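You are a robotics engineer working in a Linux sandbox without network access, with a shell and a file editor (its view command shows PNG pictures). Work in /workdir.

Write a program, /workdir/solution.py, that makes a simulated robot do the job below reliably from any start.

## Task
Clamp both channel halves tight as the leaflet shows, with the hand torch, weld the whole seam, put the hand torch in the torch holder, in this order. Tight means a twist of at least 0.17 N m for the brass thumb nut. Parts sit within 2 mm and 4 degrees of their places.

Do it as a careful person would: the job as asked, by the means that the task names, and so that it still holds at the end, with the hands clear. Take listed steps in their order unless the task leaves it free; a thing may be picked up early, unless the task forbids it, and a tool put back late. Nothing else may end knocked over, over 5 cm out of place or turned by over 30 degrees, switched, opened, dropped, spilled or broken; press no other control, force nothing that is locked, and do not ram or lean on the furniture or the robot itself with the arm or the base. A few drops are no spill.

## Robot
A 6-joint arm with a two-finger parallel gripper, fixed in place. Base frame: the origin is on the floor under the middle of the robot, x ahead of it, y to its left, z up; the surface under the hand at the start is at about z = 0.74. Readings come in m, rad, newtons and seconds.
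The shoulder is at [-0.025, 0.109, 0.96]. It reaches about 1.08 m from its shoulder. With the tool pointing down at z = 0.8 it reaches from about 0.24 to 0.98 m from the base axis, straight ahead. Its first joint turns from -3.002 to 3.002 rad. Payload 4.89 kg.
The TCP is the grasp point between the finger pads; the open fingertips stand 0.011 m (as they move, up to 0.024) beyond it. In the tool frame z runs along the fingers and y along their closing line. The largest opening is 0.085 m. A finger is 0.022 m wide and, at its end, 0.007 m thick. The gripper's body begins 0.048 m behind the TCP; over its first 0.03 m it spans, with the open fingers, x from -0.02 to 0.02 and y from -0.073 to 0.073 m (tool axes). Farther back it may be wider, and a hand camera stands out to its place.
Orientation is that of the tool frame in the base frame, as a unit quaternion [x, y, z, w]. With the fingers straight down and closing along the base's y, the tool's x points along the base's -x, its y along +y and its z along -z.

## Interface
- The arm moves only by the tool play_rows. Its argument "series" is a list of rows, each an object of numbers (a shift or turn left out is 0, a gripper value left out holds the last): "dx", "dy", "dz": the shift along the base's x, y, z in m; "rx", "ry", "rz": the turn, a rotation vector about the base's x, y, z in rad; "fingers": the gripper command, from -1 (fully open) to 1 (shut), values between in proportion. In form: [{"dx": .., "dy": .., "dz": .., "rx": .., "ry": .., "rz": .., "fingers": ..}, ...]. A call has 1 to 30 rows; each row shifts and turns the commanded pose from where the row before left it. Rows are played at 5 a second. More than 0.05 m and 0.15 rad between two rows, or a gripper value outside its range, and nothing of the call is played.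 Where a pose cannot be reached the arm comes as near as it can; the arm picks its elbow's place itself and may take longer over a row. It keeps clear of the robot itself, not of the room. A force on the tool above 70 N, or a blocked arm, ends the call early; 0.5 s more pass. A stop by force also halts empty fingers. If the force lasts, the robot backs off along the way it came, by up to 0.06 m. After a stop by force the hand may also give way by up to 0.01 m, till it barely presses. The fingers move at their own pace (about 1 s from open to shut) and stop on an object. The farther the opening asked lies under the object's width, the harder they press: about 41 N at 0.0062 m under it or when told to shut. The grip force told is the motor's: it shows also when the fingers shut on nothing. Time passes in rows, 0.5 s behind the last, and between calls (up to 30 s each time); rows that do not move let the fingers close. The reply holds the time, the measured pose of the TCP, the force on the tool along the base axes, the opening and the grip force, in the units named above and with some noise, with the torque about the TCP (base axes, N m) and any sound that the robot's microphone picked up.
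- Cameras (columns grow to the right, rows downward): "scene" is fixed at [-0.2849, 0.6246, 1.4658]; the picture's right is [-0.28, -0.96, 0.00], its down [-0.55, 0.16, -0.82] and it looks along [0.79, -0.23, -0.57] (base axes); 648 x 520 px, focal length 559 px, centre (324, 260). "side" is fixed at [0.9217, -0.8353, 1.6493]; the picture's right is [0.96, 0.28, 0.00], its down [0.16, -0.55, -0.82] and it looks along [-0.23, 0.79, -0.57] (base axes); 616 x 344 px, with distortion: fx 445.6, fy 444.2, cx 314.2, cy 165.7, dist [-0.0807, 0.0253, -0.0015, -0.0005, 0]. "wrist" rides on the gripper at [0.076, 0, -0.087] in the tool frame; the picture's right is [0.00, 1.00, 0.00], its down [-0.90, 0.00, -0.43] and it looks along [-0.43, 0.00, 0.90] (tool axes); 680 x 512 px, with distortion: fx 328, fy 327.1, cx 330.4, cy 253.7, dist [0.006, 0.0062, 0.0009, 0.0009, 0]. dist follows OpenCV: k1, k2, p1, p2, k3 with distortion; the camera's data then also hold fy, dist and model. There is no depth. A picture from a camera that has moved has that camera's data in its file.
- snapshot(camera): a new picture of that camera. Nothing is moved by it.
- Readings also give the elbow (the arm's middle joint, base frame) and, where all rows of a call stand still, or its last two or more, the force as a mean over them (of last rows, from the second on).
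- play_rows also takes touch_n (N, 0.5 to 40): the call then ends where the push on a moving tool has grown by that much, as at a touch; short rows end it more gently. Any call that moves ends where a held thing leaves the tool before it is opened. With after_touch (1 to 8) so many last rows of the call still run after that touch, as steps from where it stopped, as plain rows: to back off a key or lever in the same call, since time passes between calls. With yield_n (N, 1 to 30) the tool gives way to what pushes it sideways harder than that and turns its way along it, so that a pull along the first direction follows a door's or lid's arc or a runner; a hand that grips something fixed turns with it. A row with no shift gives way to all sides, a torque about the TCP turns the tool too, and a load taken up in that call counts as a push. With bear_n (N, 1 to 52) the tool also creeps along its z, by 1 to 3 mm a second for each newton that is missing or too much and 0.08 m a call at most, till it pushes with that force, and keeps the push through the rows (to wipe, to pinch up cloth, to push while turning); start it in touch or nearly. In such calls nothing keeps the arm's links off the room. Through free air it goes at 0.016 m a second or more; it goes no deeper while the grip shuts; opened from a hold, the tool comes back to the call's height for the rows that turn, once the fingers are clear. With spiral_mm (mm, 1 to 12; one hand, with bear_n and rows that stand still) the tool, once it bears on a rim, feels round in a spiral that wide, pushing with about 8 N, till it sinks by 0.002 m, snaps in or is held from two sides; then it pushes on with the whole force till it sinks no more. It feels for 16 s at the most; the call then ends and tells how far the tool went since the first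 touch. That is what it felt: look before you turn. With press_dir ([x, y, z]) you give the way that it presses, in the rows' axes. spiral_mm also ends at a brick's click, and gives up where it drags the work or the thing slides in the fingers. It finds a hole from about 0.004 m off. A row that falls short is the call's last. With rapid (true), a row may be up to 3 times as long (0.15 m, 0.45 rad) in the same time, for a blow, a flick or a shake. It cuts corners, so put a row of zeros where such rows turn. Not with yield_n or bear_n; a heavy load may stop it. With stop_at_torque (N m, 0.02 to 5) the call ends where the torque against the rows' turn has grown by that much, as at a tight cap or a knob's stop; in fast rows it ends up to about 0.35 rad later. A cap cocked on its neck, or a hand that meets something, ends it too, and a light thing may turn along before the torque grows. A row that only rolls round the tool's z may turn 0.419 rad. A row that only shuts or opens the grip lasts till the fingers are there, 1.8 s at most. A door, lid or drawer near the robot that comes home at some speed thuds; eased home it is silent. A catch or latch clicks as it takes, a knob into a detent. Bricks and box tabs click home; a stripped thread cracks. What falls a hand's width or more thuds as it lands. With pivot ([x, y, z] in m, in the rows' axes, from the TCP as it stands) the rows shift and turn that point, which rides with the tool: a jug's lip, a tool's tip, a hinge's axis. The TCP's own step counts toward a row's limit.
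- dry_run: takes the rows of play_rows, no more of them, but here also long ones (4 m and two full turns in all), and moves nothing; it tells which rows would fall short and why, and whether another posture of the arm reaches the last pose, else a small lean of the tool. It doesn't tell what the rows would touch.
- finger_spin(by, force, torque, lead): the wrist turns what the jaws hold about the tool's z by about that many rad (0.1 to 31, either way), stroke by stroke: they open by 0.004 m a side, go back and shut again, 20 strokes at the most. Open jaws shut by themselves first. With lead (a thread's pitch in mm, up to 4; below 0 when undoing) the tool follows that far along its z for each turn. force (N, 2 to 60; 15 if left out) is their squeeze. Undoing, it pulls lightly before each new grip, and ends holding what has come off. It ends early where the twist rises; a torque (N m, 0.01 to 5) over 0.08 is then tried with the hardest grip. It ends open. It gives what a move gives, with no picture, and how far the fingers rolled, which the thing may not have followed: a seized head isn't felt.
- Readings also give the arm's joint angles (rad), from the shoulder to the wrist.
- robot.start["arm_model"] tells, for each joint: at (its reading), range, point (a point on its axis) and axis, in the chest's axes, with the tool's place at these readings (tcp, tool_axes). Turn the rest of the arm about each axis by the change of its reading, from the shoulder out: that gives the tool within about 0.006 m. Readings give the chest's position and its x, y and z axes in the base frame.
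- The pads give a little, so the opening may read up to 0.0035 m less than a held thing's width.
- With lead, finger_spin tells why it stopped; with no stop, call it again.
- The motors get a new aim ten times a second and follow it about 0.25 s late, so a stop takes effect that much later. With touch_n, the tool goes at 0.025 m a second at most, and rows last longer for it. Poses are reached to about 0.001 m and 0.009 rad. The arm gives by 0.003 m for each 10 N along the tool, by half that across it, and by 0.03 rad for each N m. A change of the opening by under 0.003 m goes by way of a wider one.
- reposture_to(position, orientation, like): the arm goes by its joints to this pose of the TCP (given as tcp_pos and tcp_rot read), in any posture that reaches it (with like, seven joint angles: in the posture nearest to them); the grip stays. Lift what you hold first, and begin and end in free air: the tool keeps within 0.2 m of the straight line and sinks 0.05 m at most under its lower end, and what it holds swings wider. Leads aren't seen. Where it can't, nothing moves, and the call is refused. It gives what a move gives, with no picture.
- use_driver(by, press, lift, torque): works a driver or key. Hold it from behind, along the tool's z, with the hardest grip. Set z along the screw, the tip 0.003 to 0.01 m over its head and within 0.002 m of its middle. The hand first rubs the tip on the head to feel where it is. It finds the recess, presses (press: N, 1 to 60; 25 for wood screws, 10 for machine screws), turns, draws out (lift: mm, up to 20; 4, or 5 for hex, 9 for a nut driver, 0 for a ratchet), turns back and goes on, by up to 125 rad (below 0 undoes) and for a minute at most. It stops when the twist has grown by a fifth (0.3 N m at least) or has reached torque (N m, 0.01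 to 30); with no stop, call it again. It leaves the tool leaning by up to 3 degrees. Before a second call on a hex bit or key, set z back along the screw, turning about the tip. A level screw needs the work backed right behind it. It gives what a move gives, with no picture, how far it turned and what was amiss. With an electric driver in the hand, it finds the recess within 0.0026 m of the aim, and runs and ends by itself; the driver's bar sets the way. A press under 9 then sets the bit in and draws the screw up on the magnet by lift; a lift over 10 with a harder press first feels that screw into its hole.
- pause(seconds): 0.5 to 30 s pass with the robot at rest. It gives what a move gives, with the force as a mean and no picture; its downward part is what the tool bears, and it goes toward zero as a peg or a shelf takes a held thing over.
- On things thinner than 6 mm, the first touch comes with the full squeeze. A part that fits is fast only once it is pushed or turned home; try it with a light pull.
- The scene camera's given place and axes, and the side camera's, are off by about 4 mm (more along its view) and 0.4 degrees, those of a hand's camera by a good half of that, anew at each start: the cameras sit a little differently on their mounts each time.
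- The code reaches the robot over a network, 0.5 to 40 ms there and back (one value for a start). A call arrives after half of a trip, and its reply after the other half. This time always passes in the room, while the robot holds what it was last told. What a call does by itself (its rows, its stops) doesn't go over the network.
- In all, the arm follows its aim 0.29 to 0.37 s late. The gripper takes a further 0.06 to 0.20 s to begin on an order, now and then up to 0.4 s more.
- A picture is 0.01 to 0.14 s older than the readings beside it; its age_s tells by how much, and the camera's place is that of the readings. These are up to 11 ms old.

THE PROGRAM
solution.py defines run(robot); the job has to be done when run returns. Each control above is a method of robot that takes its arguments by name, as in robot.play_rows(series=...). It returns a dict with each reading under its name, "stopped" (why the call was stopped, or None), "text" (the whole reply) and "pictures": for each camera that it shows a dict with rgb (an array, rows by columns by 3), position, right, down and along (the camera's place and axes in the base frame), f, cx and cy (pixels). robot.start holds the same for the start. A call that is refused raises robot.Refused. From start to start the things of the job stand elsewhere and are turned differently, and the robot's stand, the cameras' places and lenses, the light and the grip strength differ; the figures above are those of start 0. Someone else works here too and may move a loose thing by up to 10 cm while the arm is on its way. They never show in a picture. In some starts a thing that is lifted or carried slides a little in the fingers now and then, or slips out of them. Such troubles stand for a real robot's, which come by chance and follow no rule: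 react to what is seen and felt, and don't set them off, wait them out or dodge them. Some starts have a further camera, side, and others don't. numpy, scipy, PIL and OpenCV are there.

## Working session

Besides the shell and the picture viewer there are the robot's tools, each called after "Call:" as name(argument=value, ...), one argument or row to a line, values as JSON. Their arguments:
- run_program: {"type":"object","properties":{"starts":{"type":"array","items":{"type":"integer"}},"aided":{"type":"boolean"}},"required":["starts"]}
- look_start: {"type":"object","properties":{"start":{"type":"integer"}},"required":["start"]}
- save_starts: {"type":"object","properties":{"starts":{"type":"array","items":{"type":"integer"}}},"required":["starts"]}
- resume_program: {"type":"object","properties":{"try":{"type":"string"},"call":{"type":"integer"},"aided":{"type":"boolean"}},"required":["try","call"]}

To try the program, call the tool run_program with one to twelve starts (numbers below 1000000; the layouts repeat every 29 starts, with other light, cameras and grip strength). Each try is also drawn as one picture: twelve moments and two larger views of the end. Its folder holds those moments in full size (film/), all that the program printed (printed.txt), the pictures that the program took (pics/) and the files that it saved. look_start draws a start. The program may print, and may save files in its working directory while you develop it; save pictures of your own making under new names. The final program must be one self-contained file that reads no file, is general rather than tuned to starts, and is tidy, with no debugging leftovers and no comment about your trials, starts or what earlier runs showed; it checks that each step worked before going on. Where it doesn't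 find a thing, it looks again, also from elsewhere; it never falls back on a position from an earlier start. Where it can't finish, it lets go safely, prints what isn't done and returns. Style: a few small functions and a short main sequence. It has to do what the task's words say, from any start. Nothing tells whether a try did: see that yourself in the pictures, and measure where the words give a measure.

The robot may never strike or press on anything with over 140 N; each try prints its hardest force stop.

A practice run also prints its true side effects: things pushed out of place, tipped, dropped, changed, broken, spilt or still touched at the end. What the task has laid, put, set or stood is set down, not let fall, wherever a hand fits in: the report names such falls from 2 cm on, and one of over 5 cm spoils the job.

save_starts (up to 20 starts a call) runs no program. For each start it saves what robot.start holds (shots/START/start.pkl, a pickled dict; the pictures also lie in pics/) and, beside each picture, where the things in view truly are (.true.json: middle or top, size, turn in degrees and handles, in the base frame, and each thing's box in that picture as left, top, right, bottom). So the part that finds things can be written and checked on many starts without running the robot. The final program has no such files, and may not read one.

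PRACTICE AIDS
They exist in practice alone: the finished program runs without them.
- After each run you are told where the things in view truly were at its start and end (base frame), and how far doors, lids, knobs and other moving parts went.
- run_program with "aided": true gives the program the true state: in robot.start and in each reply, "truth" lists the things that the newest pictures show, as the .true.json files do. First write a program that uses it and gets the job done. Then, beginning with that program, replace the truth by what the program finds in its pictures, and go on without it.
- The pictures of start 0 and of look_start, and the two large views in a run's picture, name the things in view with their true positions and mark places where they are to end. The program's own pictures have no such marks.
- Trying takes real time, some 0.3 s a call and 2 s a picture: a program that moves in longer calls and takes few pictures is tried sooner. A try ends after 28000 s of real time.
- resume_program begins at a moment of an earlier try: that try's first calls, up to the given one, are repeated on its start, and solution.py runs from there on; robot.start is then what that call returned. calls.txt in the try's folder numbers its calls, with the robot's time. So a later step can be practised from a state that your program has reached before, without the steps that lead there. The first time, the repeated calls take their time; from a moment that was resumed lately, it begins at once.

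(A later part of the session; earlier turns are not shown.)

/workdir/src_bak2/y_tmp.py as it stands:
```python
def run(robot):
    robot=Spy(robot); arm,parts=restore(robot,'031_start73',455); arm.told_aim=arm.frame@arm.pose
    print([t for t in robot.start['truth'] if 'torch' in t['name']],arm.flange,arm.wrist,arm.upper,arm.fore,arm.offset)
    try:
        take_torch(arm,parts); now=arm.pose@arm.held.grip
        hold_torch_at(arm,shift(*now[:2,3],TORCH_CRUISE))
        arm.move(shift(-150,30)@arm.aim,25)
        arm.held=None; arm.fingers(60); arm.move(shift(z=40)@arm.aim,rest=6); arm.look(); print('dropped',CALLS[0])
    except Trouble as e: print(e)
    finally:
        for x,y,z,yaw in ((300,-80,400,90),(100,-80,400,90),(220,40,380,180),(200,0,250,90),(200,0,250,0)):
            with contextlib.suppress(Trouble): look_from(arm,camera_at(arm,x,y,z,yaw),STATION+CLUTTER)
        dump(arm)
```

```bash
cd /workdir && ls && ls src && wc -l src/*.py && cat mk.sh && cat src/j_x_fallen.py
```

```text
ba.py
base.py
build.py
dev.py
dl.py
ed.py
ex1.py
ex2.py
fake.py
final.py
geo.py
he4.npy
lay.py
lg.sh
mk.sh
mont.py
ov.py
ov2.py
pics
runs
shots
show.py
solution.py
src
src_bak1
src_bak2
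start0
summ.py
t1.py
t10.py
t11.py
t12.py
t13.py
t14.py
t15.py
t16.py
t17.py
t18.py
t19.py
t2.py
t20.py
t21.py
t22.py
t23.py
t24.py
t25.py
t26.py
t27.py
t28.py
t29.py
t3.py
t30.py
t31.py
t32.py
t33.py
t34.py
t35.py
t36.py
t37.py
t38.py
t4.py
t5.py
t6.py
t7.py
t8.py
t9.py
tl.py
tr.py
truthlib.py
v
a_geom.py
b_view.py
c_fit.py
d_arm.py
e_parts.py
f_grasp.py
g_hand.py
h_jig.py
i_nuts.py
j_weld.py
j_x_fallen.py
k_main.py
x_collect.py
x_dev.py
y_base.py
y_drop.py
y_exp.py
y_none.py
y_tmp.py
   161 src/a_geom.py
   142 src/b_view.py
   175 src/c_fit.py
   281 src/d_arm.py
   302 src/e_parts.py
   196 src/f_grasp.py
   157 src/g_hand.py
    82 src/h_jig.py
   126 src/i_nuts.py
   154 src/j_weld.py
   118 src/j_x_fallen.py
    95 src/k_main.py
    44 src/x_collect.py
    50 src/x_dev.py
    44 src/y_base.py
    15 src/y_drop.py
    53 src/y_exp.py
     1 src/y_none.py
    23 src/y_tmp.py
  2219 total
cat src/[a-w]_*.py > dev.py; echo 'def LOG(*a): pass' >> dev.py
cat src/[a-w]_*.py src/x_dev.py ${1:+src/$1.py} > solution.py
[ -n "$2" ] && echo "RESUME=('$2',$3)" >> solution.py
python3 -m pyflakes solution.py 2>/dev/null; python3 -c "import solution"


# ---------------------------------------------------------------- a torch that has slipped out

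HEAD_HOME = TORCH_HOME @ shift(0, 5.7, 117.5)
FALLEN = Shape("torch", [prism(oblong(17, 24.3), -31, 31, 2.5),
                         prism(oblong(12, 51), -4, 26, where=shift(y=79), coloured=False)]
               + [prism(circle(radius, 0, -5.7, 12), low, high, 1.5, coloured=False)
                  for radius, low, high in ((9, -43, -32), (5, -94, -44), (2.5, -117, -111))],
               [box(-17, 17, -24.3, 24.3, -31, 31), box(-1.5, 1.5, -7.2, -4.2, -117, -31),
                box(-12, 12, 24, 130, -4, 26)], is_red_or_yellow)
FALLEN_MARKS = [(is_red_or_yellow, corners([box(-15, 15, -22, 22, -28, 28)])),
                (is_yellow, [(0, 0, 31), (0, -6, -37)]), (is_dark, [(0, y, 11) for y in (45, 70, 95, 120)])]
GRASPS[FALLEN] = (pinches([shift(0, 8, 4) @ spin("z", 90)], 36, (12, 2), (0, 10, -10), range(-180, 180, 15))
                  + pinches([shift(z=-22)], 50, (10,), (0, 9, -9, 12, -12, 15, -15, 18, -18), range(-180, 180, 5))
                  + pinches([shift(0, 50, 11) @ spin("x", 90)], 32, (9, 4), (0,), range(-180, 180, 15), 10))
TORCH_CLUTTER = [box(-300, 560, -300, 220, 0, 175)]
HOLE_DEPTH = 103


def red_spot(views):
    """The point over the bench where the views agree most on the red of the torch's head."""
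    points = np.mgrid[-200:500:5, -280:260:5, 15:170:5].reshape(3, 140, -1).transpose(1, 2, 0)
    votes = sum(sample(cv2.GaussianBlur(is_red(v.rgb), (0, 0), 16), v.project(points)) for v in views)
    return points[votes >= 0.97 * votes.max()].mean(0)


def attitudes(spot, views):
    """Poses round a spot: lying flat, and those that best put head, label, collar and handle on their colours."""
    turns, votes = Rotation.random(20000, random_state=0), 0
    for view, (colour, marks) in itertools.product(views, FALLEN_MARKS):
        pixels = view.project(spot + np.einsum("tij,mj->tmi", turns.as_matrix(), marks))
        votes += sample(cv2.blur(colour(view.rgb * view.gain), (9, 9)), pixels).mean(1)
    flat = [shift(*spot) @ spin("z", yaw) @ spin("y", 90) for yaw in range(0, 180, 15)]
    return flat + [pose(spot, turns[i].as_rotvec()) for i in np.argsort(-votes)[:40]]


def fit_torch(guesses, views, looseness=FREE, others=HOLDER[1:]):
    """The agreement and pose of the torch, fitted from the best of these guesses."""
    tried = [fit(FALLEN, guess, views, looseness, others, COARSE + [(6, False)] + FINE) for guess in guesses]
    return max(((agreement(FALLEN, where, views, others), where) for where in tried), key=lambda t: t[0])


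def torch_pose(views):
    spot = red_spot(views)
    views = best_views(views, FALLEN, shift(*spot), HOLDER[1:], 4)
    _, where = fit_torch(attitudes(spot, views), views)
    return fit_torch([where @ pose(turn=turn) for turn in Rotation.create_group("O").as_rotvec()], views)


def find_torch(arm):
    """Look over the jig and the holder for the torch, then at it from four sides."""
    boxes = STATION + TORCH_CLUTTER
    views = looks(arm, places_over(arm, [(330, -90, 90), (300, -220, 90), (60, -220, 90), (60, -60, 90)]), boxes)
    spot = red_spot(views)
    around = [(*(spot - 130 * spin("z", yaw)[:3, 0])[:2], yaw) for yaw in (0, 60, 120, 180)]
    score, where = torch_pose(views + looks(arm, places_over(arm, around), boxes))
    LOG("NOTE torch", score, where[:3, 3], heading(where), tilt_of(where), apply(where, [0, 66, -44]))
    if score < 0.55:
        raise Trouble("the torch is not in sight")
    return Part(FALLEN, where)


def regauge(arm):
    """See how the fallen torch hangs in the fingers: it may have swung between the pads."""
    check_held(arm)
    view = arm.look().place(arm.frame @ arm.pose, arm.mount)
    swung = [shift(z=10) @ spin("y", angle) @ shift(z=-10) @ arm.held.grip for angle in range(-36, 37, 3)]
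    score, grip = fit_torch(swung, [view], np.array([4, 0.5, 4, 0.5, 2, 0.5]), ())
    LOG("NOTE in hand", score, difference(grip, arm.held.grip))
    if score > 0.55:
        arm.held.grip = grip


def torch_plan(arm, where, goals, boxes):
    """A grasp that suits both the torch where it lies and a goal, with that goal and the openings; or None."""
    def price(grasp):
        tool = goal @ grasp.hold
        if not is_handy(FALLEN, tool) or arm.links(shift(z=75) @ tool) is None:
            return None
        nozzle_hidden = hidden(np.array([(0, -6, -94.0)]), apply(grasp.hold, LENS[:3, 3]), FALLEN.solids[::2])[0]
        return 0.3 * (180 - tilt_of(tool)) + 50 * nozzle_hidden

    for goal in goals:
        for grasp, opening in itertools.islice(options(arm, FALLEN, where, boxes, price), 12):
            gap, wide = best_opening(arm, FALLEN, goal, grasp.hold, grasp.width, boxes)
            if gap > 0.5:
                return grasp, opening, goal, wide
    return None


def rescue_torch(arm, parts):
    """Take a fallen torch back to its holder; where no grasp allows that, to a better place on the bench."""
    torch = find_torch(arm)
    parts = parts + [torch]
    boxes = obstacles(parts, torch)
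    homes = [shift(z=lift) @ HEAD_HOME @ spin("y", lean) for lift, lean in ((8, 0), (27, 0), (27, -8))]
    spots = (settled(FALLEN, shift(x, -240) @ spin("z", yaw) @ spin("y", roll))
             for x, yaw, roll in itertools.product((150, 0), (0, 40, -40), (90, -90)))
    spots = (spot for spot in spots if torch_plan(arm, spot, homes, boxes))
    plan = torch_plan(arm, torch.where, itertools.chain(homes, spots), boxes)
    if not plan:
        raise Unfit("the torch cannot be gripped where it lies")
    grasp, opening, goal, wide = plan
    LOG("NOTE plan", grasp.width, grasp.cost, opening, wide, goal[:3, 3], tilt_of(goal), tilt_of(torch.where @ grasp.hold), tilt_of(goal @ grasp.hold))
    pick(arm, parts, torch, grasp, opening)
    above = shift(z=HEAD_HOME[2, 3] + HOLE_DEPTH - goal[2, 3] if tilt_of(goal) < 45 else 20) @ goal
    travel(arm, above @ inv(torch.grip), boxes, rest=2)
    for _ in range(2):
        for _ in range(2):
            arm.move(above @ inv(torch.grip), 10, rest=2)
            regauge(arm)
        arm.align(above @ inv(torch.grip))
        arm.move(shift(z=-3) @ goal @ inv(torch.grip), 5, touch_n=6)
        LOG("NOTE down", difference(arm.pose @ torch.grip, goal), arm.force)
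        if height_over(arm, goal) < 15:
            break
    release(arm, wide)
```

```bash
cd /workdir && cat src/j_weld.py && cat src/y_tmp.py
```

```text
# ---------------------------------------------------------------- welding

TORCH_HOME = shift(345, -70.5, 15)
LABEL = Shape("label", [prism(oblong(14, 18.2), 147.9, 148, 1.5, shift(y=6.3))], [box(-18, 18, -19.5, 30.5, 88, 148)],
              is_yellow, steepest=0.7)
TORCH = Shape("torch", [LABEL.edges], LABEL.solids + [box(-6, 6, -6, 6, 0, 88), box(-15, 15, 30, 165, 110, 143)], None)
TORCH_GRASP = Grasp(hand_pose((0, 21, 116), 90, (0.35, 0, 0)) @ shift(z=-tip_reach(36)), 36, 0)
TORCH_MARKS = [(0, 6.3, 148), (8.1, 6.3, 148), (0, -3.6, 23.5)]
SEAM_END, SEAM_TOP, TORCH_CRUISE = 85, PLATE_TOP + SHEET, 122


def patch_near(shown, pixel, least, most):
    """The middle and the spread across of the map's strongest patch of this size near a pixel."""
    _, labels, stats, centres = cv2.connectedComponentsWithStats((shown > 0).astype(np.uint8))
    gaps = norm(centres - pixel, axis=1)
    worth = np.bincount(labels.ravel(), shown.ravel()) / (gaps + 20) ** 2
    worth *= (stats[:, 4] > least) & (stats[:, 4] < most) & (gaps < 80)
    if not worth.any():
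        return np.full(3, np.nan)
    patch = cv2.moments(shown * (labels == worth.argmax()))
    return np.array([patch["m10"], patch["m01"], np.sqrt(patch["mu20"] * patch["m00"])]) / patch["m00"]


def marks_due(view, where):
    """Where a pose of the torch puts the middle of its label, the label's spread and the ring on its nozzle."""
    label, beside, ring = view.project(apply(where, TORCH_MARKS))
    return np.r_[label, norm(beside - label), ring]


def marks_seen(view, where):
    rgb, due = cv2.blur(view.rgb * view.gain, (3, 3)), marks_due(view, where)
    copper = np.maximum(rgb[..., 0] - rgb[..., 1] - np.maximum(rgb[..., 1] - rgb[..., 2], 18), 0)
    label = cv2.morphologyEx((is_yellow(rgb) > 0.5).astype(np.float32), cv2.MORPH_CLOSE, np.ones((7, 7)))
    return np.r_[patch_near(label, due[:2], 500, 20000), patch_near(copper, due[3:], 20, 500)[:2]]


def locate_torch(view, where, offsets):
    """The held torch's pose near a guess. The offsets tell how its marks showed when it was gripped."""
    seen, pads = marks_seen(view, where) - offsets, shift(*TORCH_GRASP.hold[:3, 3])
    if np.isnan(seen[0]):
        raise Trouble("the torch is not in sight")

    def slid(x):
        return where @ pads @ nudged(np.eye(4), x) @ inv(pads)

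    return slid(solve(lambda x: np.nan_to_num(seen - marks_due(view, slid(x))) * (1, 1, 2, 1, 1),
                      np.array([1, 1.5, 2, 4, 0.7, 0.01]), 100))


def torch_at_home(view):
    """The torch's pose if the view shows it in its holder, or None."""
    where = fit(LABEL, TORCH_HOME, [view])
    LOG("torch home", difference(where, TORCH_HOME), agreement(LABEL, where, [view]))
    return where if agreement(LABEL, where, [view]) > 0.5 and norm(difference(where, TORCH_HOME)[:2]) < 6 else None


def look_at_holder(arm, parts):
    """The torch's pose in its holder; one that has slipped out is fetched back first."""
    above = TORCH_HOME @ TORCH_GRASP.hold @ shift(z=-HOVER)
    for _ in range(4):
        where = torch_at_home(look_from(arm, above, obstacles(parts), 60))
        if where is not None:
            return where
        rescue_torch(arm, parts)
    raise Unfit("the torch does not stay in its holder")


def take_torch(arm, parts):
    torch = Part(TORCH, look_at_holder(arm, parts))
    grip(arm, torch, TORCH_GRASP, 42)
    view, where = arm.look(), arm.pose @ torch.grip
    offsets = np.nan_to_num(marks_seen(view, where) - marks_due(view, where))
    torch.offsets = offsets * (abs(offsets).max() < 8)
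    LOG("offsets", torch.offsets)


def hold_torch_at(arm, where):
    """Take the torch to a pose, and make up for how it has shifted in the fingers. Returns the last view."""
    torch = arm.held
    for _ in range(3):
        if arm.move(where @ inv(torch.grip), 20, rest=2):
            raise Trouble(f"the torch was stopped: {arm.reply['stopped']}")
        check_held(arm)
        view = arm.look()
        found = locate_torch(view, arm.pose @ torch.grip, torch.offsets)
        miss = difference(found, arm.pose @ torch.grip)
        LOG("torch in hand", miss)
        torch.grip = inv(arm.pose) @ found
        if norm(miss[:3]) < 4:
            break
    return view


def carry_torch(arm, where):
    """Take the torch up, across above its holder's height and down to a pose."""
    now = arm.pose @ arm.held.grip
    hold_torch_at(arm, shift(*now[:2, 3], TORCH_CRUISE))
    arm.move(shift(*where[:2, 3], TORCH_CRUISE) @ inv(arm.held.grip), 25)
    hold_torch_at(arm, where)


def weld_pass(arm, first, last):
    """Touch down on the seam, draw the nozzle along it at 3 cm a second and lift it off."""
    to_tool = inv(arm.held.grip)
    arm.align(shift(first, 0, SEAM_TOP + 5) @ to_tool)
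    touched = arm.move(shift(z=-10) @ arm.aim, 1, touch_n=2)
    depth = (arm.pose @ arm.held.grip)[2, 3]
    LOG("touch", (arm.pose @ arm.held.grip)[:3, 3], arm.force)
    if touched and abs(depth - SEAM_TOP) < 4:
        path = [shift(x, 0, depth) @ to_tool for x in np.linspace(first, last, int((first - last) / 6.2) + 2)]
        arm.follow(path[:1] + path, bear_n=5, press_dir=[0, 0, -1])
    LOG("pass", (arm.pose @ arm.held.grip)[:3, 3], arm.force)
    arm.move(shift(z=20) @ arm.aim, 8)


def bare_spots(view):
    """The places along the seam that show no straw-coloured bead."""
    along = np.arange(2.5 - SEAM_END, SEAM_END - 2, 1.5)
    points = np.array([[(x, y, SEAM_TOP + 0.5) for y in np.arange(-3.5, 3.6, 0.5)] for x in along])
    red, _, blue = chroma(sample(view.rgb * view.gain, view.project(points)))
    return along[(red - blue > 0.07).sum(1) < 6]


def weld(arm, parts):
    """Weld the seam, and go over whatever the camera still sees bare."""
    if not arm.held:
        take_torch(arm, parts)
    above, bare = shift(z=SEAM_TOP + 20), np.array([-SEAM_END, SEAM_END])
    carry_torch(arm, above)
    for _ in range(4):
        weld_pass(arm, min(bare.max() + 5, SEAM_END - 1.5), max(bare.min() - 5, -SEAM_END - 1))
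        bare = bare_spots(hold_torch_at(arm, above))
        LOG("bare", bare)
        if not len(bare):
            return
    raise Unfit("the seam is not welded throughout")


def return_torch(arm, parts):
    if not arm.held:
        take_torch(arm, parts)
    carry_torch(arm, shift(z=TORCH_CRUISE - TORCH_HOME[2, 3]) @ TORCH_HOME)
    nearly = shift(z=12) @ TORCH_HOME @ inv(arm.held.grip)
    if not arm.move(nearly, 5, touch_n=6):
        arm.align(nearly)
        arm.move(shift(z=-17) @ arm.aim, 2, touch_n=5)
    LOG("torch down", difference(arm.pose @ arm.held.grip, TORCH_HOME), arm.force)
    if height_over(arm, TORCH_HOME) > 4:
        raise Trouble("the torch does not go into its holder")
    release(arm, 60)
    if torch_at_home(arm.look()) is None:
        raise Trouble("the torch does not sit in its holder")
RUN,CALL='031_start73',455
DROPS=[0.45,0.2,0.7,1.0]
_LOG=LOG
def LOG(*a):
    _LOG(*a)
    if str(a[0]).startswith('NOTE'): print(FULL[-1][:170])
def truth_torch(arm):
    t=[t for t in arm.robot.snapshot(camera='scene')['truth'] if t['name']=='hand torch']
    if t: LOG('NOTE truth',apply(inv(arm.frame),1000*np.array(t[0]['centre'])),t[0]['tilt'])
def drop(arm,parts,f):
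    if not arm.held: take_torch(arm,parts)
    truth_torch(arm)
    now=arm.pose@arm.held.grip
    hold_torch_at(arm,shift(*now[:2,3],TORCH_CRUISE))
    arm.move(shift(*(-f*now[:2,3]))@arm.aim,25)
    arm.held=None; arm.fingers(46); arm.move(arm.aim@shift(z=-45),10,rest=4); LOG('NOTE dropped',f); truth_torch(arm)
def run(robot):
    robot=Spy(robot); arm,parts=restore(robot,RUN,CALL); arm.told_aim=arm.frame@arm.pose
    try:
        for f in DROPS: persist(arm,parts,drop,f)
        persist(arm,parts,weld); persist(arm,parts,return_torch)
    except Trouble as e: print('END',e)
    finally: dump(arm)
```

```bash
cd /workdir && cat src/d_arm.py src/g_hand.py
```

```text
# ---------------------------------------------------------------- the arm

def hand_pose(at, yaw, lean=(0, 0, 0)):
    """The tool pointing down with its camera behind the given heading, then leaned by a rotation vector."""
    return pose(at, lean) @ spin("z", yaw) @ DOWN


def yaw_and_lean(tool):
    axis = np.cross((0, 0, -1), tool[:3, 2])
    lean = axis / (norm(axis) + 1e-12) * np.arctan2(norm(axis), -tool[2, 2])
    return heading(pose(turn=-lean) @ tool @ DOWN), lean


class Arm:
    """The robot's controls, in the jig's frame."""

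    def __init__(self, robot):
        self.robot, self.reply = robot, robot.start
        self.frame, self.mount, self.tint = shift(z=BENCH_HEIGHT), np.zeros(6), 1
        model = robot.start["arm_model"]
        joints, side = 1000 * np.array(model["point"]), np.array(model["axis"][1])
        flat = joints - np.outer(joints @ side, side)
        self.root = 1000 * np.array(robot.start["chest position"]) + joints[0]
        self.offset = (joints[6] - joints[0]) @ side
        self.upper, self.fore = norm(flat[3] - flat[1]), norm(flat[4] - flat[3])
        self.flange = abs((1000 * np.array(model["tcp"]) - joints[5]) @ model["axis"][6])
        self.wrist = abs((joints[6] - joints[4]) @ model["axis"][5])
        self.told_aim = self.frame @ self.pose
        self.lens = inv(self.told_aim) @ camera_pose(robot.start["pictures"]["wrist"])
        self.held = None

    @property
    def aim(self):
        """The pose that the arm was last told to hold."""
        return inv(self.frame) @ self.told_aim

    @property
    def pose(self):
        reading = pose(1000 * np.array(self.reply["tcp_pos"]), Rotation.from_quat(self.reply["tcp_rot"]).as_rotvec())
        return inv(self.frame) @ reading

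    @property
    def opening(self):
        return 1000 * self.reply["gripper_width"]

    @property
    def force(self):
        return np.array(self.reply.get("mean force", self.reply["contact_force"])) @ self.frame[:3, :3]

    def bearing(self, point):
        """The direction from the robot to a point, in degrees."""
        way = point - apply(inv(self.frame), self.root)
        return np.degrees(np.arctan2(way[1], way[0]))

    def easy_yaw(self, point):
        """The hand's yaw over a point that leaves the last joint in the middle of its range."""
        return self.bearing(point) - 10

    def links(self, tool, spare=6):
        """Points along the wrist and forearm at this pose, or None where it is out of reach."""
        tool = self.frame @ tool
        centre = tool[:3, 3] - self.flange * tool[:3, 2] - self.root
        if norm(centre[:2]) < 330:
            return None
        swing = np.arctan2(centre[1], centre[0]) - np.arcsin(self.offset / norm(centre[:2]))
        ahead, side = spin("z", np.degrees(swing))[:3, :2].T
        axis = np.cross(tool[:3, 2], side)
        if norm(axis) < 0.35:
            return None
        axis /= norm(axis)
        joint = centre - self.wrist * axis
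        out, up = joint @ ahead, joint[2]
        span = np.hypot(out, up)
        if not 260 < span < self.upper + self.fore - spare or axis @ tool[:3, 0] > np.cos(np.radians(9)):
            return None
        rise = np.arctan2(up, out) + np.arccos((span ** 2 + self.upper ** 2 - self.fore ** 2) / (2 * span * self.upper))
        elbow = self.upper * (np.cos(rise) * ahead + (0, 0, np.sin(rise)))
        points = np.vstack([np.linspace(centre, joint, 3), np.linspace(joint - self.offset * side, elbow, 6)])
        return apply(inv(self.frame), self.root + points)

    def line(self, start, goal, step=40, turn=7.5):
        """Poses along a straight line, turning the way that the last joint allows."""
        ends = []
        for tool in (start, goal):
            yaw, lean = yaw_and_lean(tool)
            middle = self.easy_yaw(tool[:3, 3])
            ends.append(np.r_[tool[:3, 3], middle + wrap(yaw - middle), lean])
        change = ends[1] - ends[0]
        if abs(wrap(change[3])) < 20:
            change[3] = wrap(change[3])
        count = int(max(norm(change[:3]) / step, (abs(change[3]) + np.degrees(norm(change[4:]))) / turn)) + 1
        return [hand_pose(v[:3], v[3], v[4:]) for v in ends[0] + np.outer(np.arange(1, count + 1) / count, change)]

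    def follow(self, poses, rest=0, opening=None, **options):
        """Play a path from the present aim on. Returns why it was stopped, if it was."""
        path = [self.told_aim] + [self.frame @ p for p in poses]
        path += path[-1:] * rest
        steps = [np.r_[(b[:3, 3] - a[:3, 3]) / 1000, turn_of(b @ inv(a))] for a, b in zip(path, path[1:])]
        rows = [dict(zip(("dx", "dy", "dz", "rx", "ry", "rz"), map(float, step))) for step in steps]
        if opening is not None:
            rows[0]["fingers"] = float(np.clip(1 - 2 * opening / 85, -1, 1))
        for i in range(0, len(rows), 30):
            self.reply = self.robot.play_rows(series=rows[i:i + 30], **options)
            self.told_aim = self.frame @ self.pose
            if self.reply["stopped"] or "out of reach" in self.reply["text"]:
                return self.reply["stopped"] or "out of reach"
        if "bear_n" not in options:
            miss = difference(self.told_aim, path[-1])
            self.told_aim = nudged(path[-1], miss * (0.5 if rest and poses and not options else 0))
        return None

    def move(self, goal, step=40, **options):
        return self.follow(self.line(self.aim, goal, step), **options)

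    def fingers(self, opening):
        self.follow([], 1, opening)

    def align(self, goal):
        """Go to a pose in free air, and correct it a few times by what is measured."""
        for _ in range(4):
            if self.move(goal, 10, rest=1):
                raise Trouble("the hand met something")
            LOG("align", difference(self.pose, goal))
            if (abs(difference(self.pose, goal)) < (0.6, 0.6, 1, 0.5, 0.5, 0.22)).all():
                return

    def look(self):
        picture = self.robot.snapshot(camera="wrist")["pictures"]["wrist"]
        view = View(picture, self.frame @ self.pose, self.lens, self.opening)
        view.gain = view.gain * self.tint
        return view.place(self.frame, self.mount)


@functools.lru_cache(None)
def hand_points(opening, step):
    return np.vstack([skin(finger_boxes(opening)[i::3], s) for i, s in enumerate((step / 2, step, 1.5 * step))]
                     + [skin(PALM + CAMERA_BODY, 2 * step)])


def near(boxes, point, radius):
    places, halves = np.array([b[0] for b in boxes]).reshape(-1, 4, 4), np.array([b[1] for b in boxes]).reshape(-1, 3)
    out = abs(np.einsum("bi,bij->bj", point - places[:, :3, 3], places[:, :3, :3])) - halves
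    return list(itertools.compress(boxes, norm(np.maximum(out, 0), axis=1) < radius))


def room_at(arm, tool, points, boxes, spare=6):
    """The least gap between the boxes and the arm with these points in its hand; -1000 out of reach."""
    links = arm.links(tool, spare)
    if links is None:
        return -1000
    placed = apply(tool, points)
    low, high = placed.min(0), placed.max(0)
    close = near(boxes, (low + high) / 2, norm(high - low) / 2 + 30)
    return min(distance(placed, close).min(), distance(links, ROOM + TORCH_AT_REST[:2] + [BENCH]).min() - 70)


HEIGHTS = (0, 55, 70, 85, 105, 140, 190, 240, 290, 330)
CROSSINGS = [(450, -200), (250, -200), (0, -170), (-250, -120), (210, 0)]


def raised(arm, tool, height):
    """The pose lifted to a height, and drawn toward the robot as far as the reach demands."""
    back = -spin("z", arm.bearing(tool[:3, 3]))[:3, 0]
    poses = [shift(*pull * back) @ shift(z=max(0, height - tool[2, 3])) @ tool for pull in range(0, 200, 10)]
    return next((p for p in poses if arm.links(p, 2) is not None), poses[0])


def routes(arm, start, goal):
    """Ways from one pose to another, the low and short ones first. Corners: start, back, up, across, down."""
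    ways, hub = [], apply(inv(arm.frame), arm.root)
    for height, back in itertools.product(HEIGHTS, (0, 45) if tilt_of(start) < 172 else (0,)):
        first, last = raised(arm, start @ shift(z=-back), height), raised(arm, goal, height)
        places = CROSSINGS + [(first[:2, 3] + last[:2, 3]) / 2 * (1 - k) + k * hub[:2] for k in (0.15, 0.3)]
        vias = [[]] + [[shift(*place - p[:2, 3], max(first[2, 3], last[2, 3]) - p[2, 3]) @ p]
                       for place in places for p in (first, last)]
        for via in vias:
            way = [start, start @ shift(z=-back), first] + via + [last, goal]
            length = norm(np.diff([p[:3, 3] for p in way], axis=0), axis=1).sum()
            ways.append((length + 4 * height + 30 * len(via) + back, len(ways), way))
    return [way for _, _, way in sorted(ways)]


def travel(arm, goal, boxes, opening=None, rest=0):
    """Go to a pose through free air: up, across and down, no higher than need be."""
    start = arm.aim
    points = hand_points(round(max(arm.opening, opening or 0)), 16)
    if arm.held:
        points = np.vstack([points, apply(arm.held.grip, skin(arm.held.shape.solids, 10))])

    def room(tool):
        return room_at(arm, tool, points, boxes + [BENCH], 0)

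    ends = [max(room(p) - 1.5, -100) for p in (start, goal)]
    for margin, way in itertools.product((10, 3), routes(arm, start, goal)):
        needs = np.minimum(margin, [ends[0]] * 2 + [margin] * (len(way) - 4) + [ends[1]])
        legs = [leg for leg in zip(way, way[1:], needs) if not np.allclose(leg[0], leg[1])]
        checks = [(p, need) for a, b, need in legs for p in arm.line(a, b, 1.5 * margin, 0.6 * margin)]
        if all(room(p) > need for first in (3, 1, 0, 2) for p, need in checks[first::4]):
            pace = 4 * margin
            stopped = arm.follow([p for a, b, _ in legs for p in arm.line(a, b, pace)] or [goal], rest, opening)
            if stopped:
                raise Trouble(stopped)
            return
    raise Unreachable("no free way")


def viewpoint(arm, points, boxes, slant, span, yaws=range(0, 360, 30)):
    """The handiest free pose from which the camera sees the points from this far and this obliquely."""
    target, now = points.mean(0), arm.pose
    hand, fingers = hand_points(85, 16), finger_boxes(85) + PALM[:2]
    outward = spin("z", arm.bearing(target))[:3, 1]
    options = []
    for yaw, tilt, extra, aslant in itertools.product(yaws, (0, 12, 24), (0, 50, 110), (0, 12, -12)):
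        ray = spin("z", yaw) @ spin("y", 90 - slant - aslant)
        eye = target - (span + extra) * ray[:3, 0]
        tool = hand_pose(eye, yaw, -np.radians(tilt) * outward) @ shift(*-LENS[:3, 3])
        local = apply(inv(tool @ LENS), points)
        seen = ((abs(local[:, :2] / local[:, 2:]) < (0.93, 0.7)).all(1)
                & ~hidden(points, eye, moved(tool, fingers) + near(boxes, (target + eye) / 2, span)))
        turning = abs(wrap(yaw - arm.bearing(target)) - wrap(yaw_and_lean(now)[0] - arm.bearing(now[:3, 3])))
        cost = 400 * (1 - seen.mean()) + tilt + 0.5 * extra + abs(aslant) + 0.15 * turning
        options.append((cost, len(options), tool))
    for _, _, tool in sorted(options):
        if arm.links(tool, 15) is not None and room_at(arm, tool, hand, boxes + [BENCH]) > 18:
            return tool
    raise Unreachable("no place to look from")


def look_from(arm, tool, boxes, opening=85):
    travel(arm, tool, boxes, opening, rest=2)
    return arm.look()


def camera_at(arm, x, y, z, yaw=90, tilt=0):
    """The pose that puts the camera here, drawn toward the robot as far as the reach demands."""
    lean = spin("z", yaw)[:3, 1] * -np.radians(tilt)
    back = -spin("z", arm.bearing(np.array([x, y, z])))[:3, 0]
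    for pull in sorted(range(-150, 400, 10), key=abs):
        tool = hand_pose((x, y, z) + pull * back, yaw, lean) @ shift(*-LENS[:3, 3])
        if arm.links(tool, 15) is not None:
            return tool
    raise Unreachable("no place to look from")


CLUTTER = [box(-600, 600, -400, 365, 0, 50)]


def sight_jig(arm):
    """The jig's rough pose by the scene camera; while that is unsure, the hand moves off and looks too."""
    start, sightings = arm.aim, []
    for swing in (0, 25, -25, 50, -50):
        if swing:
            arm.move(spin("z", swing) @ shift(z=60) @ start, rest=2)
            sightings.append(spot_jig(arm.look()))
        picture = arm.robot.snapshot(camera="scene")["pictures"]["scene"]
        sightings.append(spot_jig(View(picture).place(arm.frame, np.zeros(6))))
        score, where = max(sightings, key=lambda sighting: sighting[0])
        if score > 0.72:
            return where
    raise Trouble("the jig is not in sight")


def find_jig(arm):
    """Move the working frame onto the jig and calibrate the hand's camera on it. Returns the views."""
    arm.frame = arm.frame @ sight_jig(arm)
    boxes = STATION + CLUTTER
    views = [look_from(arm, camera_at(arm, 60, -100, 370), boxes)]
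    arm.frame, arm.mount = calibrate(views, arm.frame @ spot_jig(views[0])[1], arm.mount, COARSE)
    for x, y, z, yaw, tilt in ((90, -60, 230, 90, 0), (90, 0, 230, 180, 0), (0, -160, 230, 90, 25),
                               (-90, -60, 230, 90, 0), (-90, 0, 230, 0, 0)):
        views.append(look_from(arm, camera_at(arm, x, y, z, yaw, tilt), boxes))
    arm.frame, arm.mount = calibrate(views, arm.frame, np.zeros(6), SEARCH + FINE[-1:])
    LOG("jig", agreement(JIG_SHAPE, np.eye(4), views, FITTINGS[:4]), arm.mount)
    if agreement(JIG_SHAPE, np.eye(4), views, FITTINGS[:4]) < 0.5:
        raise Trouble("the jig's outline does not fit the pictures")
    arm.tint = white_balance(views)
    for view in views:
        view.gain = view.gain * arm.tint
    return views


# ---------------------------------------------------------------- picking and placing

EMPTY = 0.85


def grip(arm, part, grasp, run_in):
    """Come in along the fingers and close them on a part."""
    tool = part.where @ grasp.reach
    arm.align(tool @ shift(z=-run_in))
    if arm.move(tool, 5, touch_n=10):
        raise Trouble(f"the fingers met something by the {part.shape.name}")
    LOG("at grasp", difference(arm.pose, tool), arm.force)
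    part.grip, part.grasp = inv(arm.pose) @ tool @ inv(grasp.hold), grasp
    part.grip[1, 3] = inv(grasp.hold)[1, 3]
    arm.fingers(0)
    LOG("gripped", arm.opening, arm.force)
    arm.held, part.views, part.place, part.is_sure = part, [], None, False
    check_held(arm)


def pick(arm, parts, part, grasp, opening):
    """Look once more from just above, grip the part and lift it."""
    view = look_from(arm, part.where @ grasp.reach @ shift(z=-HOVER), obstacles(parts), opening)
    if not still_there(part, parts, [view]):
        parts.remove(part)
        raise Trouble(f"the {part.shape.name} has moved")
    grip(arm, part, grasp, 22)
    arm.follow(arm.line(arm.aim, shift(z=10) @ arm.aim, 5) + [shift(z=10) @ arm.aim @ shift(z=-12)], 1)
    LOG("lifted", arm.opening, arm.force, arm.reply["grasp_force"])
    check_held(arm)


def is_held(arm):
    width = arm.held.grasp.width
    return abs(arm.opening - width + 0.5) < min(12 if arm.held.shape is TORCH else 3, 0.55 * width)


def check_held(arm):
    if not is_held(arm):
        raise Trouble(f"the {arm.held.shape.name} is not in the fingers")


def pose_in_fingers(shape, expected, view):
    """The agreement and pose of a held part that may have shifted along the pads, sunk or pitched between them.

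    The frame is level, with y along the closing line. A nut mirrors what is around it, so only its edges count.
    """
    shifting, sagging = np.array([3, 0.5, 0.001, 0.001, 0.001, 1]), np.array([0.3, 0.5, 3, 0.001, 3, 1])
    tried = [fit(shape, shift(x) @ expected, [view], shifting, (), FINE) for x in (0, 1.5, -1.5, 4, -4, 8, -8)]
    tried += [fit(shape, nudged(expected, np.array([0, 0, -sink, 0, pitch, 0])), [view], sagging, (), FINE)
              for sink, pitch in itertools.product((0, 2, 4, 7, 10), (0, 4, -4, 12, -12, 24, -24))]
    tried += [] if shape.is_round else [fit(shape, expected, [view], sagging)]
    tests = (False,) if shape.is_round else (True, False)
    doubts = [abs(difference(found, expected)) @ (0.02, 0.02, 0.02, 0, 0.006, 0) for found in tried]
    scores = [agreement(shape, found, [view], (), tests) - doubt for found, doubt in zip(tried, doubts)]
    return max(scores), tried[np.argmax(scores)]


def carry(arm, parts, where):
    """Take the held part to a pose in the air, and measure how it lies in the fingers there."""
    part = arm.held
    travel(arm, where @ inv(part.grip), obstacles(parts, part), rest=2)
    check_held(arm)
    view = arm.look()
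    level = shift(*arm.pose[:3, 3]) @ spin("z", yaw_and_lean(arm.pose)[0])
    expected = inv(level) @ arm.pose @ part.grip
    score, found = pose_in_fingers(part.shape, expected, view.place(arm.frame @ level, arm.mount))
    LOG("in hand", difference(found, expected), score)
    if score > 0.4:
        part.grip = inv(arm.pose) @ level @ found


def release(arm, opening):
    """Open the fingers and draw them back."""
    part, arm.held = arm.held, None
    part.where = arm.pose @ part.grip
    arm.fingers(opening)
    arm.move(arm.aim @ shift(z=-HOVER), 15, rest=2)


def set_down(arm, parts, where, opening):
    """Lower the held part till it touches the bench, let go and see where it has come to rest."""
    part = arm.held
    carry(arm, parts, shift(z=14) @ where)
    arm.move(shift(z=-6) @ where @ inv(part.grip), 2, touch_n=4)
    LOG("set down", difference(arm.pose @ part.grip, where), arm.force)
    release(arm, opening)
    part.where = at_rest(part.shape, part.where)
    part.views = [arm.look()]
    inspect(arm, parts, part)


def push_out(arm, parts, part):
    """Push a part out of a corner with the fingertips. It has to be found anew afterwards."""
    first, last = push_plan(arm, part, obstacles(parts, part))
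    LOG("NOTE push", part.at, first[:3, 3], last[:3, 3], yaw_and_lean(first)[0])
    travel(arm, shift(z=HOVER) @ first, obstacles(parts), 0, rest=2)
    arm.align(shift(z=18) @ first)
    if not arm.move(first, 5, touch_n=6):
        arm.move(last, 3, touch_n=6)
    arm.move(shift(z=30) @ arm.aim, 10)
    parts.remove(part)


def restage(arm, parts, part):
    """Move a part to a free place on the bench, turning it toward upright on the way."""
    boxes = obstacles(parts, part)
    for grasp, opening in itertools.islice(rough_options(arm, part.shape, part.where, boxes), 5):
        with contextlib.suppress(Unreachable):
            where, wide = free_pose(arm, part, grasp, boxes)
            LOG("restage", part.shape.name, part.at, tilt_of(part.where), "lean", np.degrees(yaw_and_lean(part.where @ grasp.reach)[1]), grasp.cost, grasp.width, opening, "to", where[:3, 3], tilt_of(where))
            pick(arm, parts, part, grasp, opening)
            break
    else:
        push_out(arm, parts, part)
        raise Trouble(f"the {part.shape.name} cannot be gripped where it lies")
    set_down(arm, parts, where, wide)


def direct_grasp(arm, parts, part, goals):
    """A grasp that suits both the part where it lies and one of its goals, or None."""
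    boxes = obstacles(parts, part)
    choices = options(arm, part.shape, part.where, boxes, if_square) if tilt_of(part.where) < 25 else ()
    for grasp, opening in itertools.islice(choices, 12):
        if goals is None:
            return grasp, opening, None, None
        for goal in sorted(goals, key=lambda g: abs(wrap(yaw_and_lean(g @ grasp.hold)[0] - arm.bearing(g[:3, 3])))):
            gap, wide = best_opening(arm, part.shape, goal, grasp.hold, grasp.width, boxes)
            if gap > 0.5:
                return grasp, opening, goal, wide
    return None


def lies_on_jig(part):
    return part.place is None and (abs(apply(part.where, part.shape.points)[:, :2]) < PLATE[1][:2] - 4).all(1).any()


def fetch(arm, parts, shape, goals):
    """Clear the jig, then take a free part in a grasp that suits a goal. Returns that goal and the opening there."""
    free = [part for part in parts if part.shape is shape and part.place is None]
    if not free:
        raise Trouble(f"no {shape.name} is in sight")
    part = min(free, key=lambda p: norm(p.at) - 1e3 * lies_on_jig(p))
    for stray in sorted(parts, key=lambda p: -p.at[2]):
        if stray is not part and lies_on_jig(stray):
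            inspect(arm, parts, stray)
            restage(arm, parts, stray)
    inspect(arm, parts, part)
    for _ in range(6):
        plan = direct_grasp(arm, parts, part, goals)
        if plan:
            pick(arm, parts, part, *plan[:2])
            return plan[2:]
        restage(arm, parts, part)
    raise Trouble(f"the {shape.name} cannot be brought upright")
```

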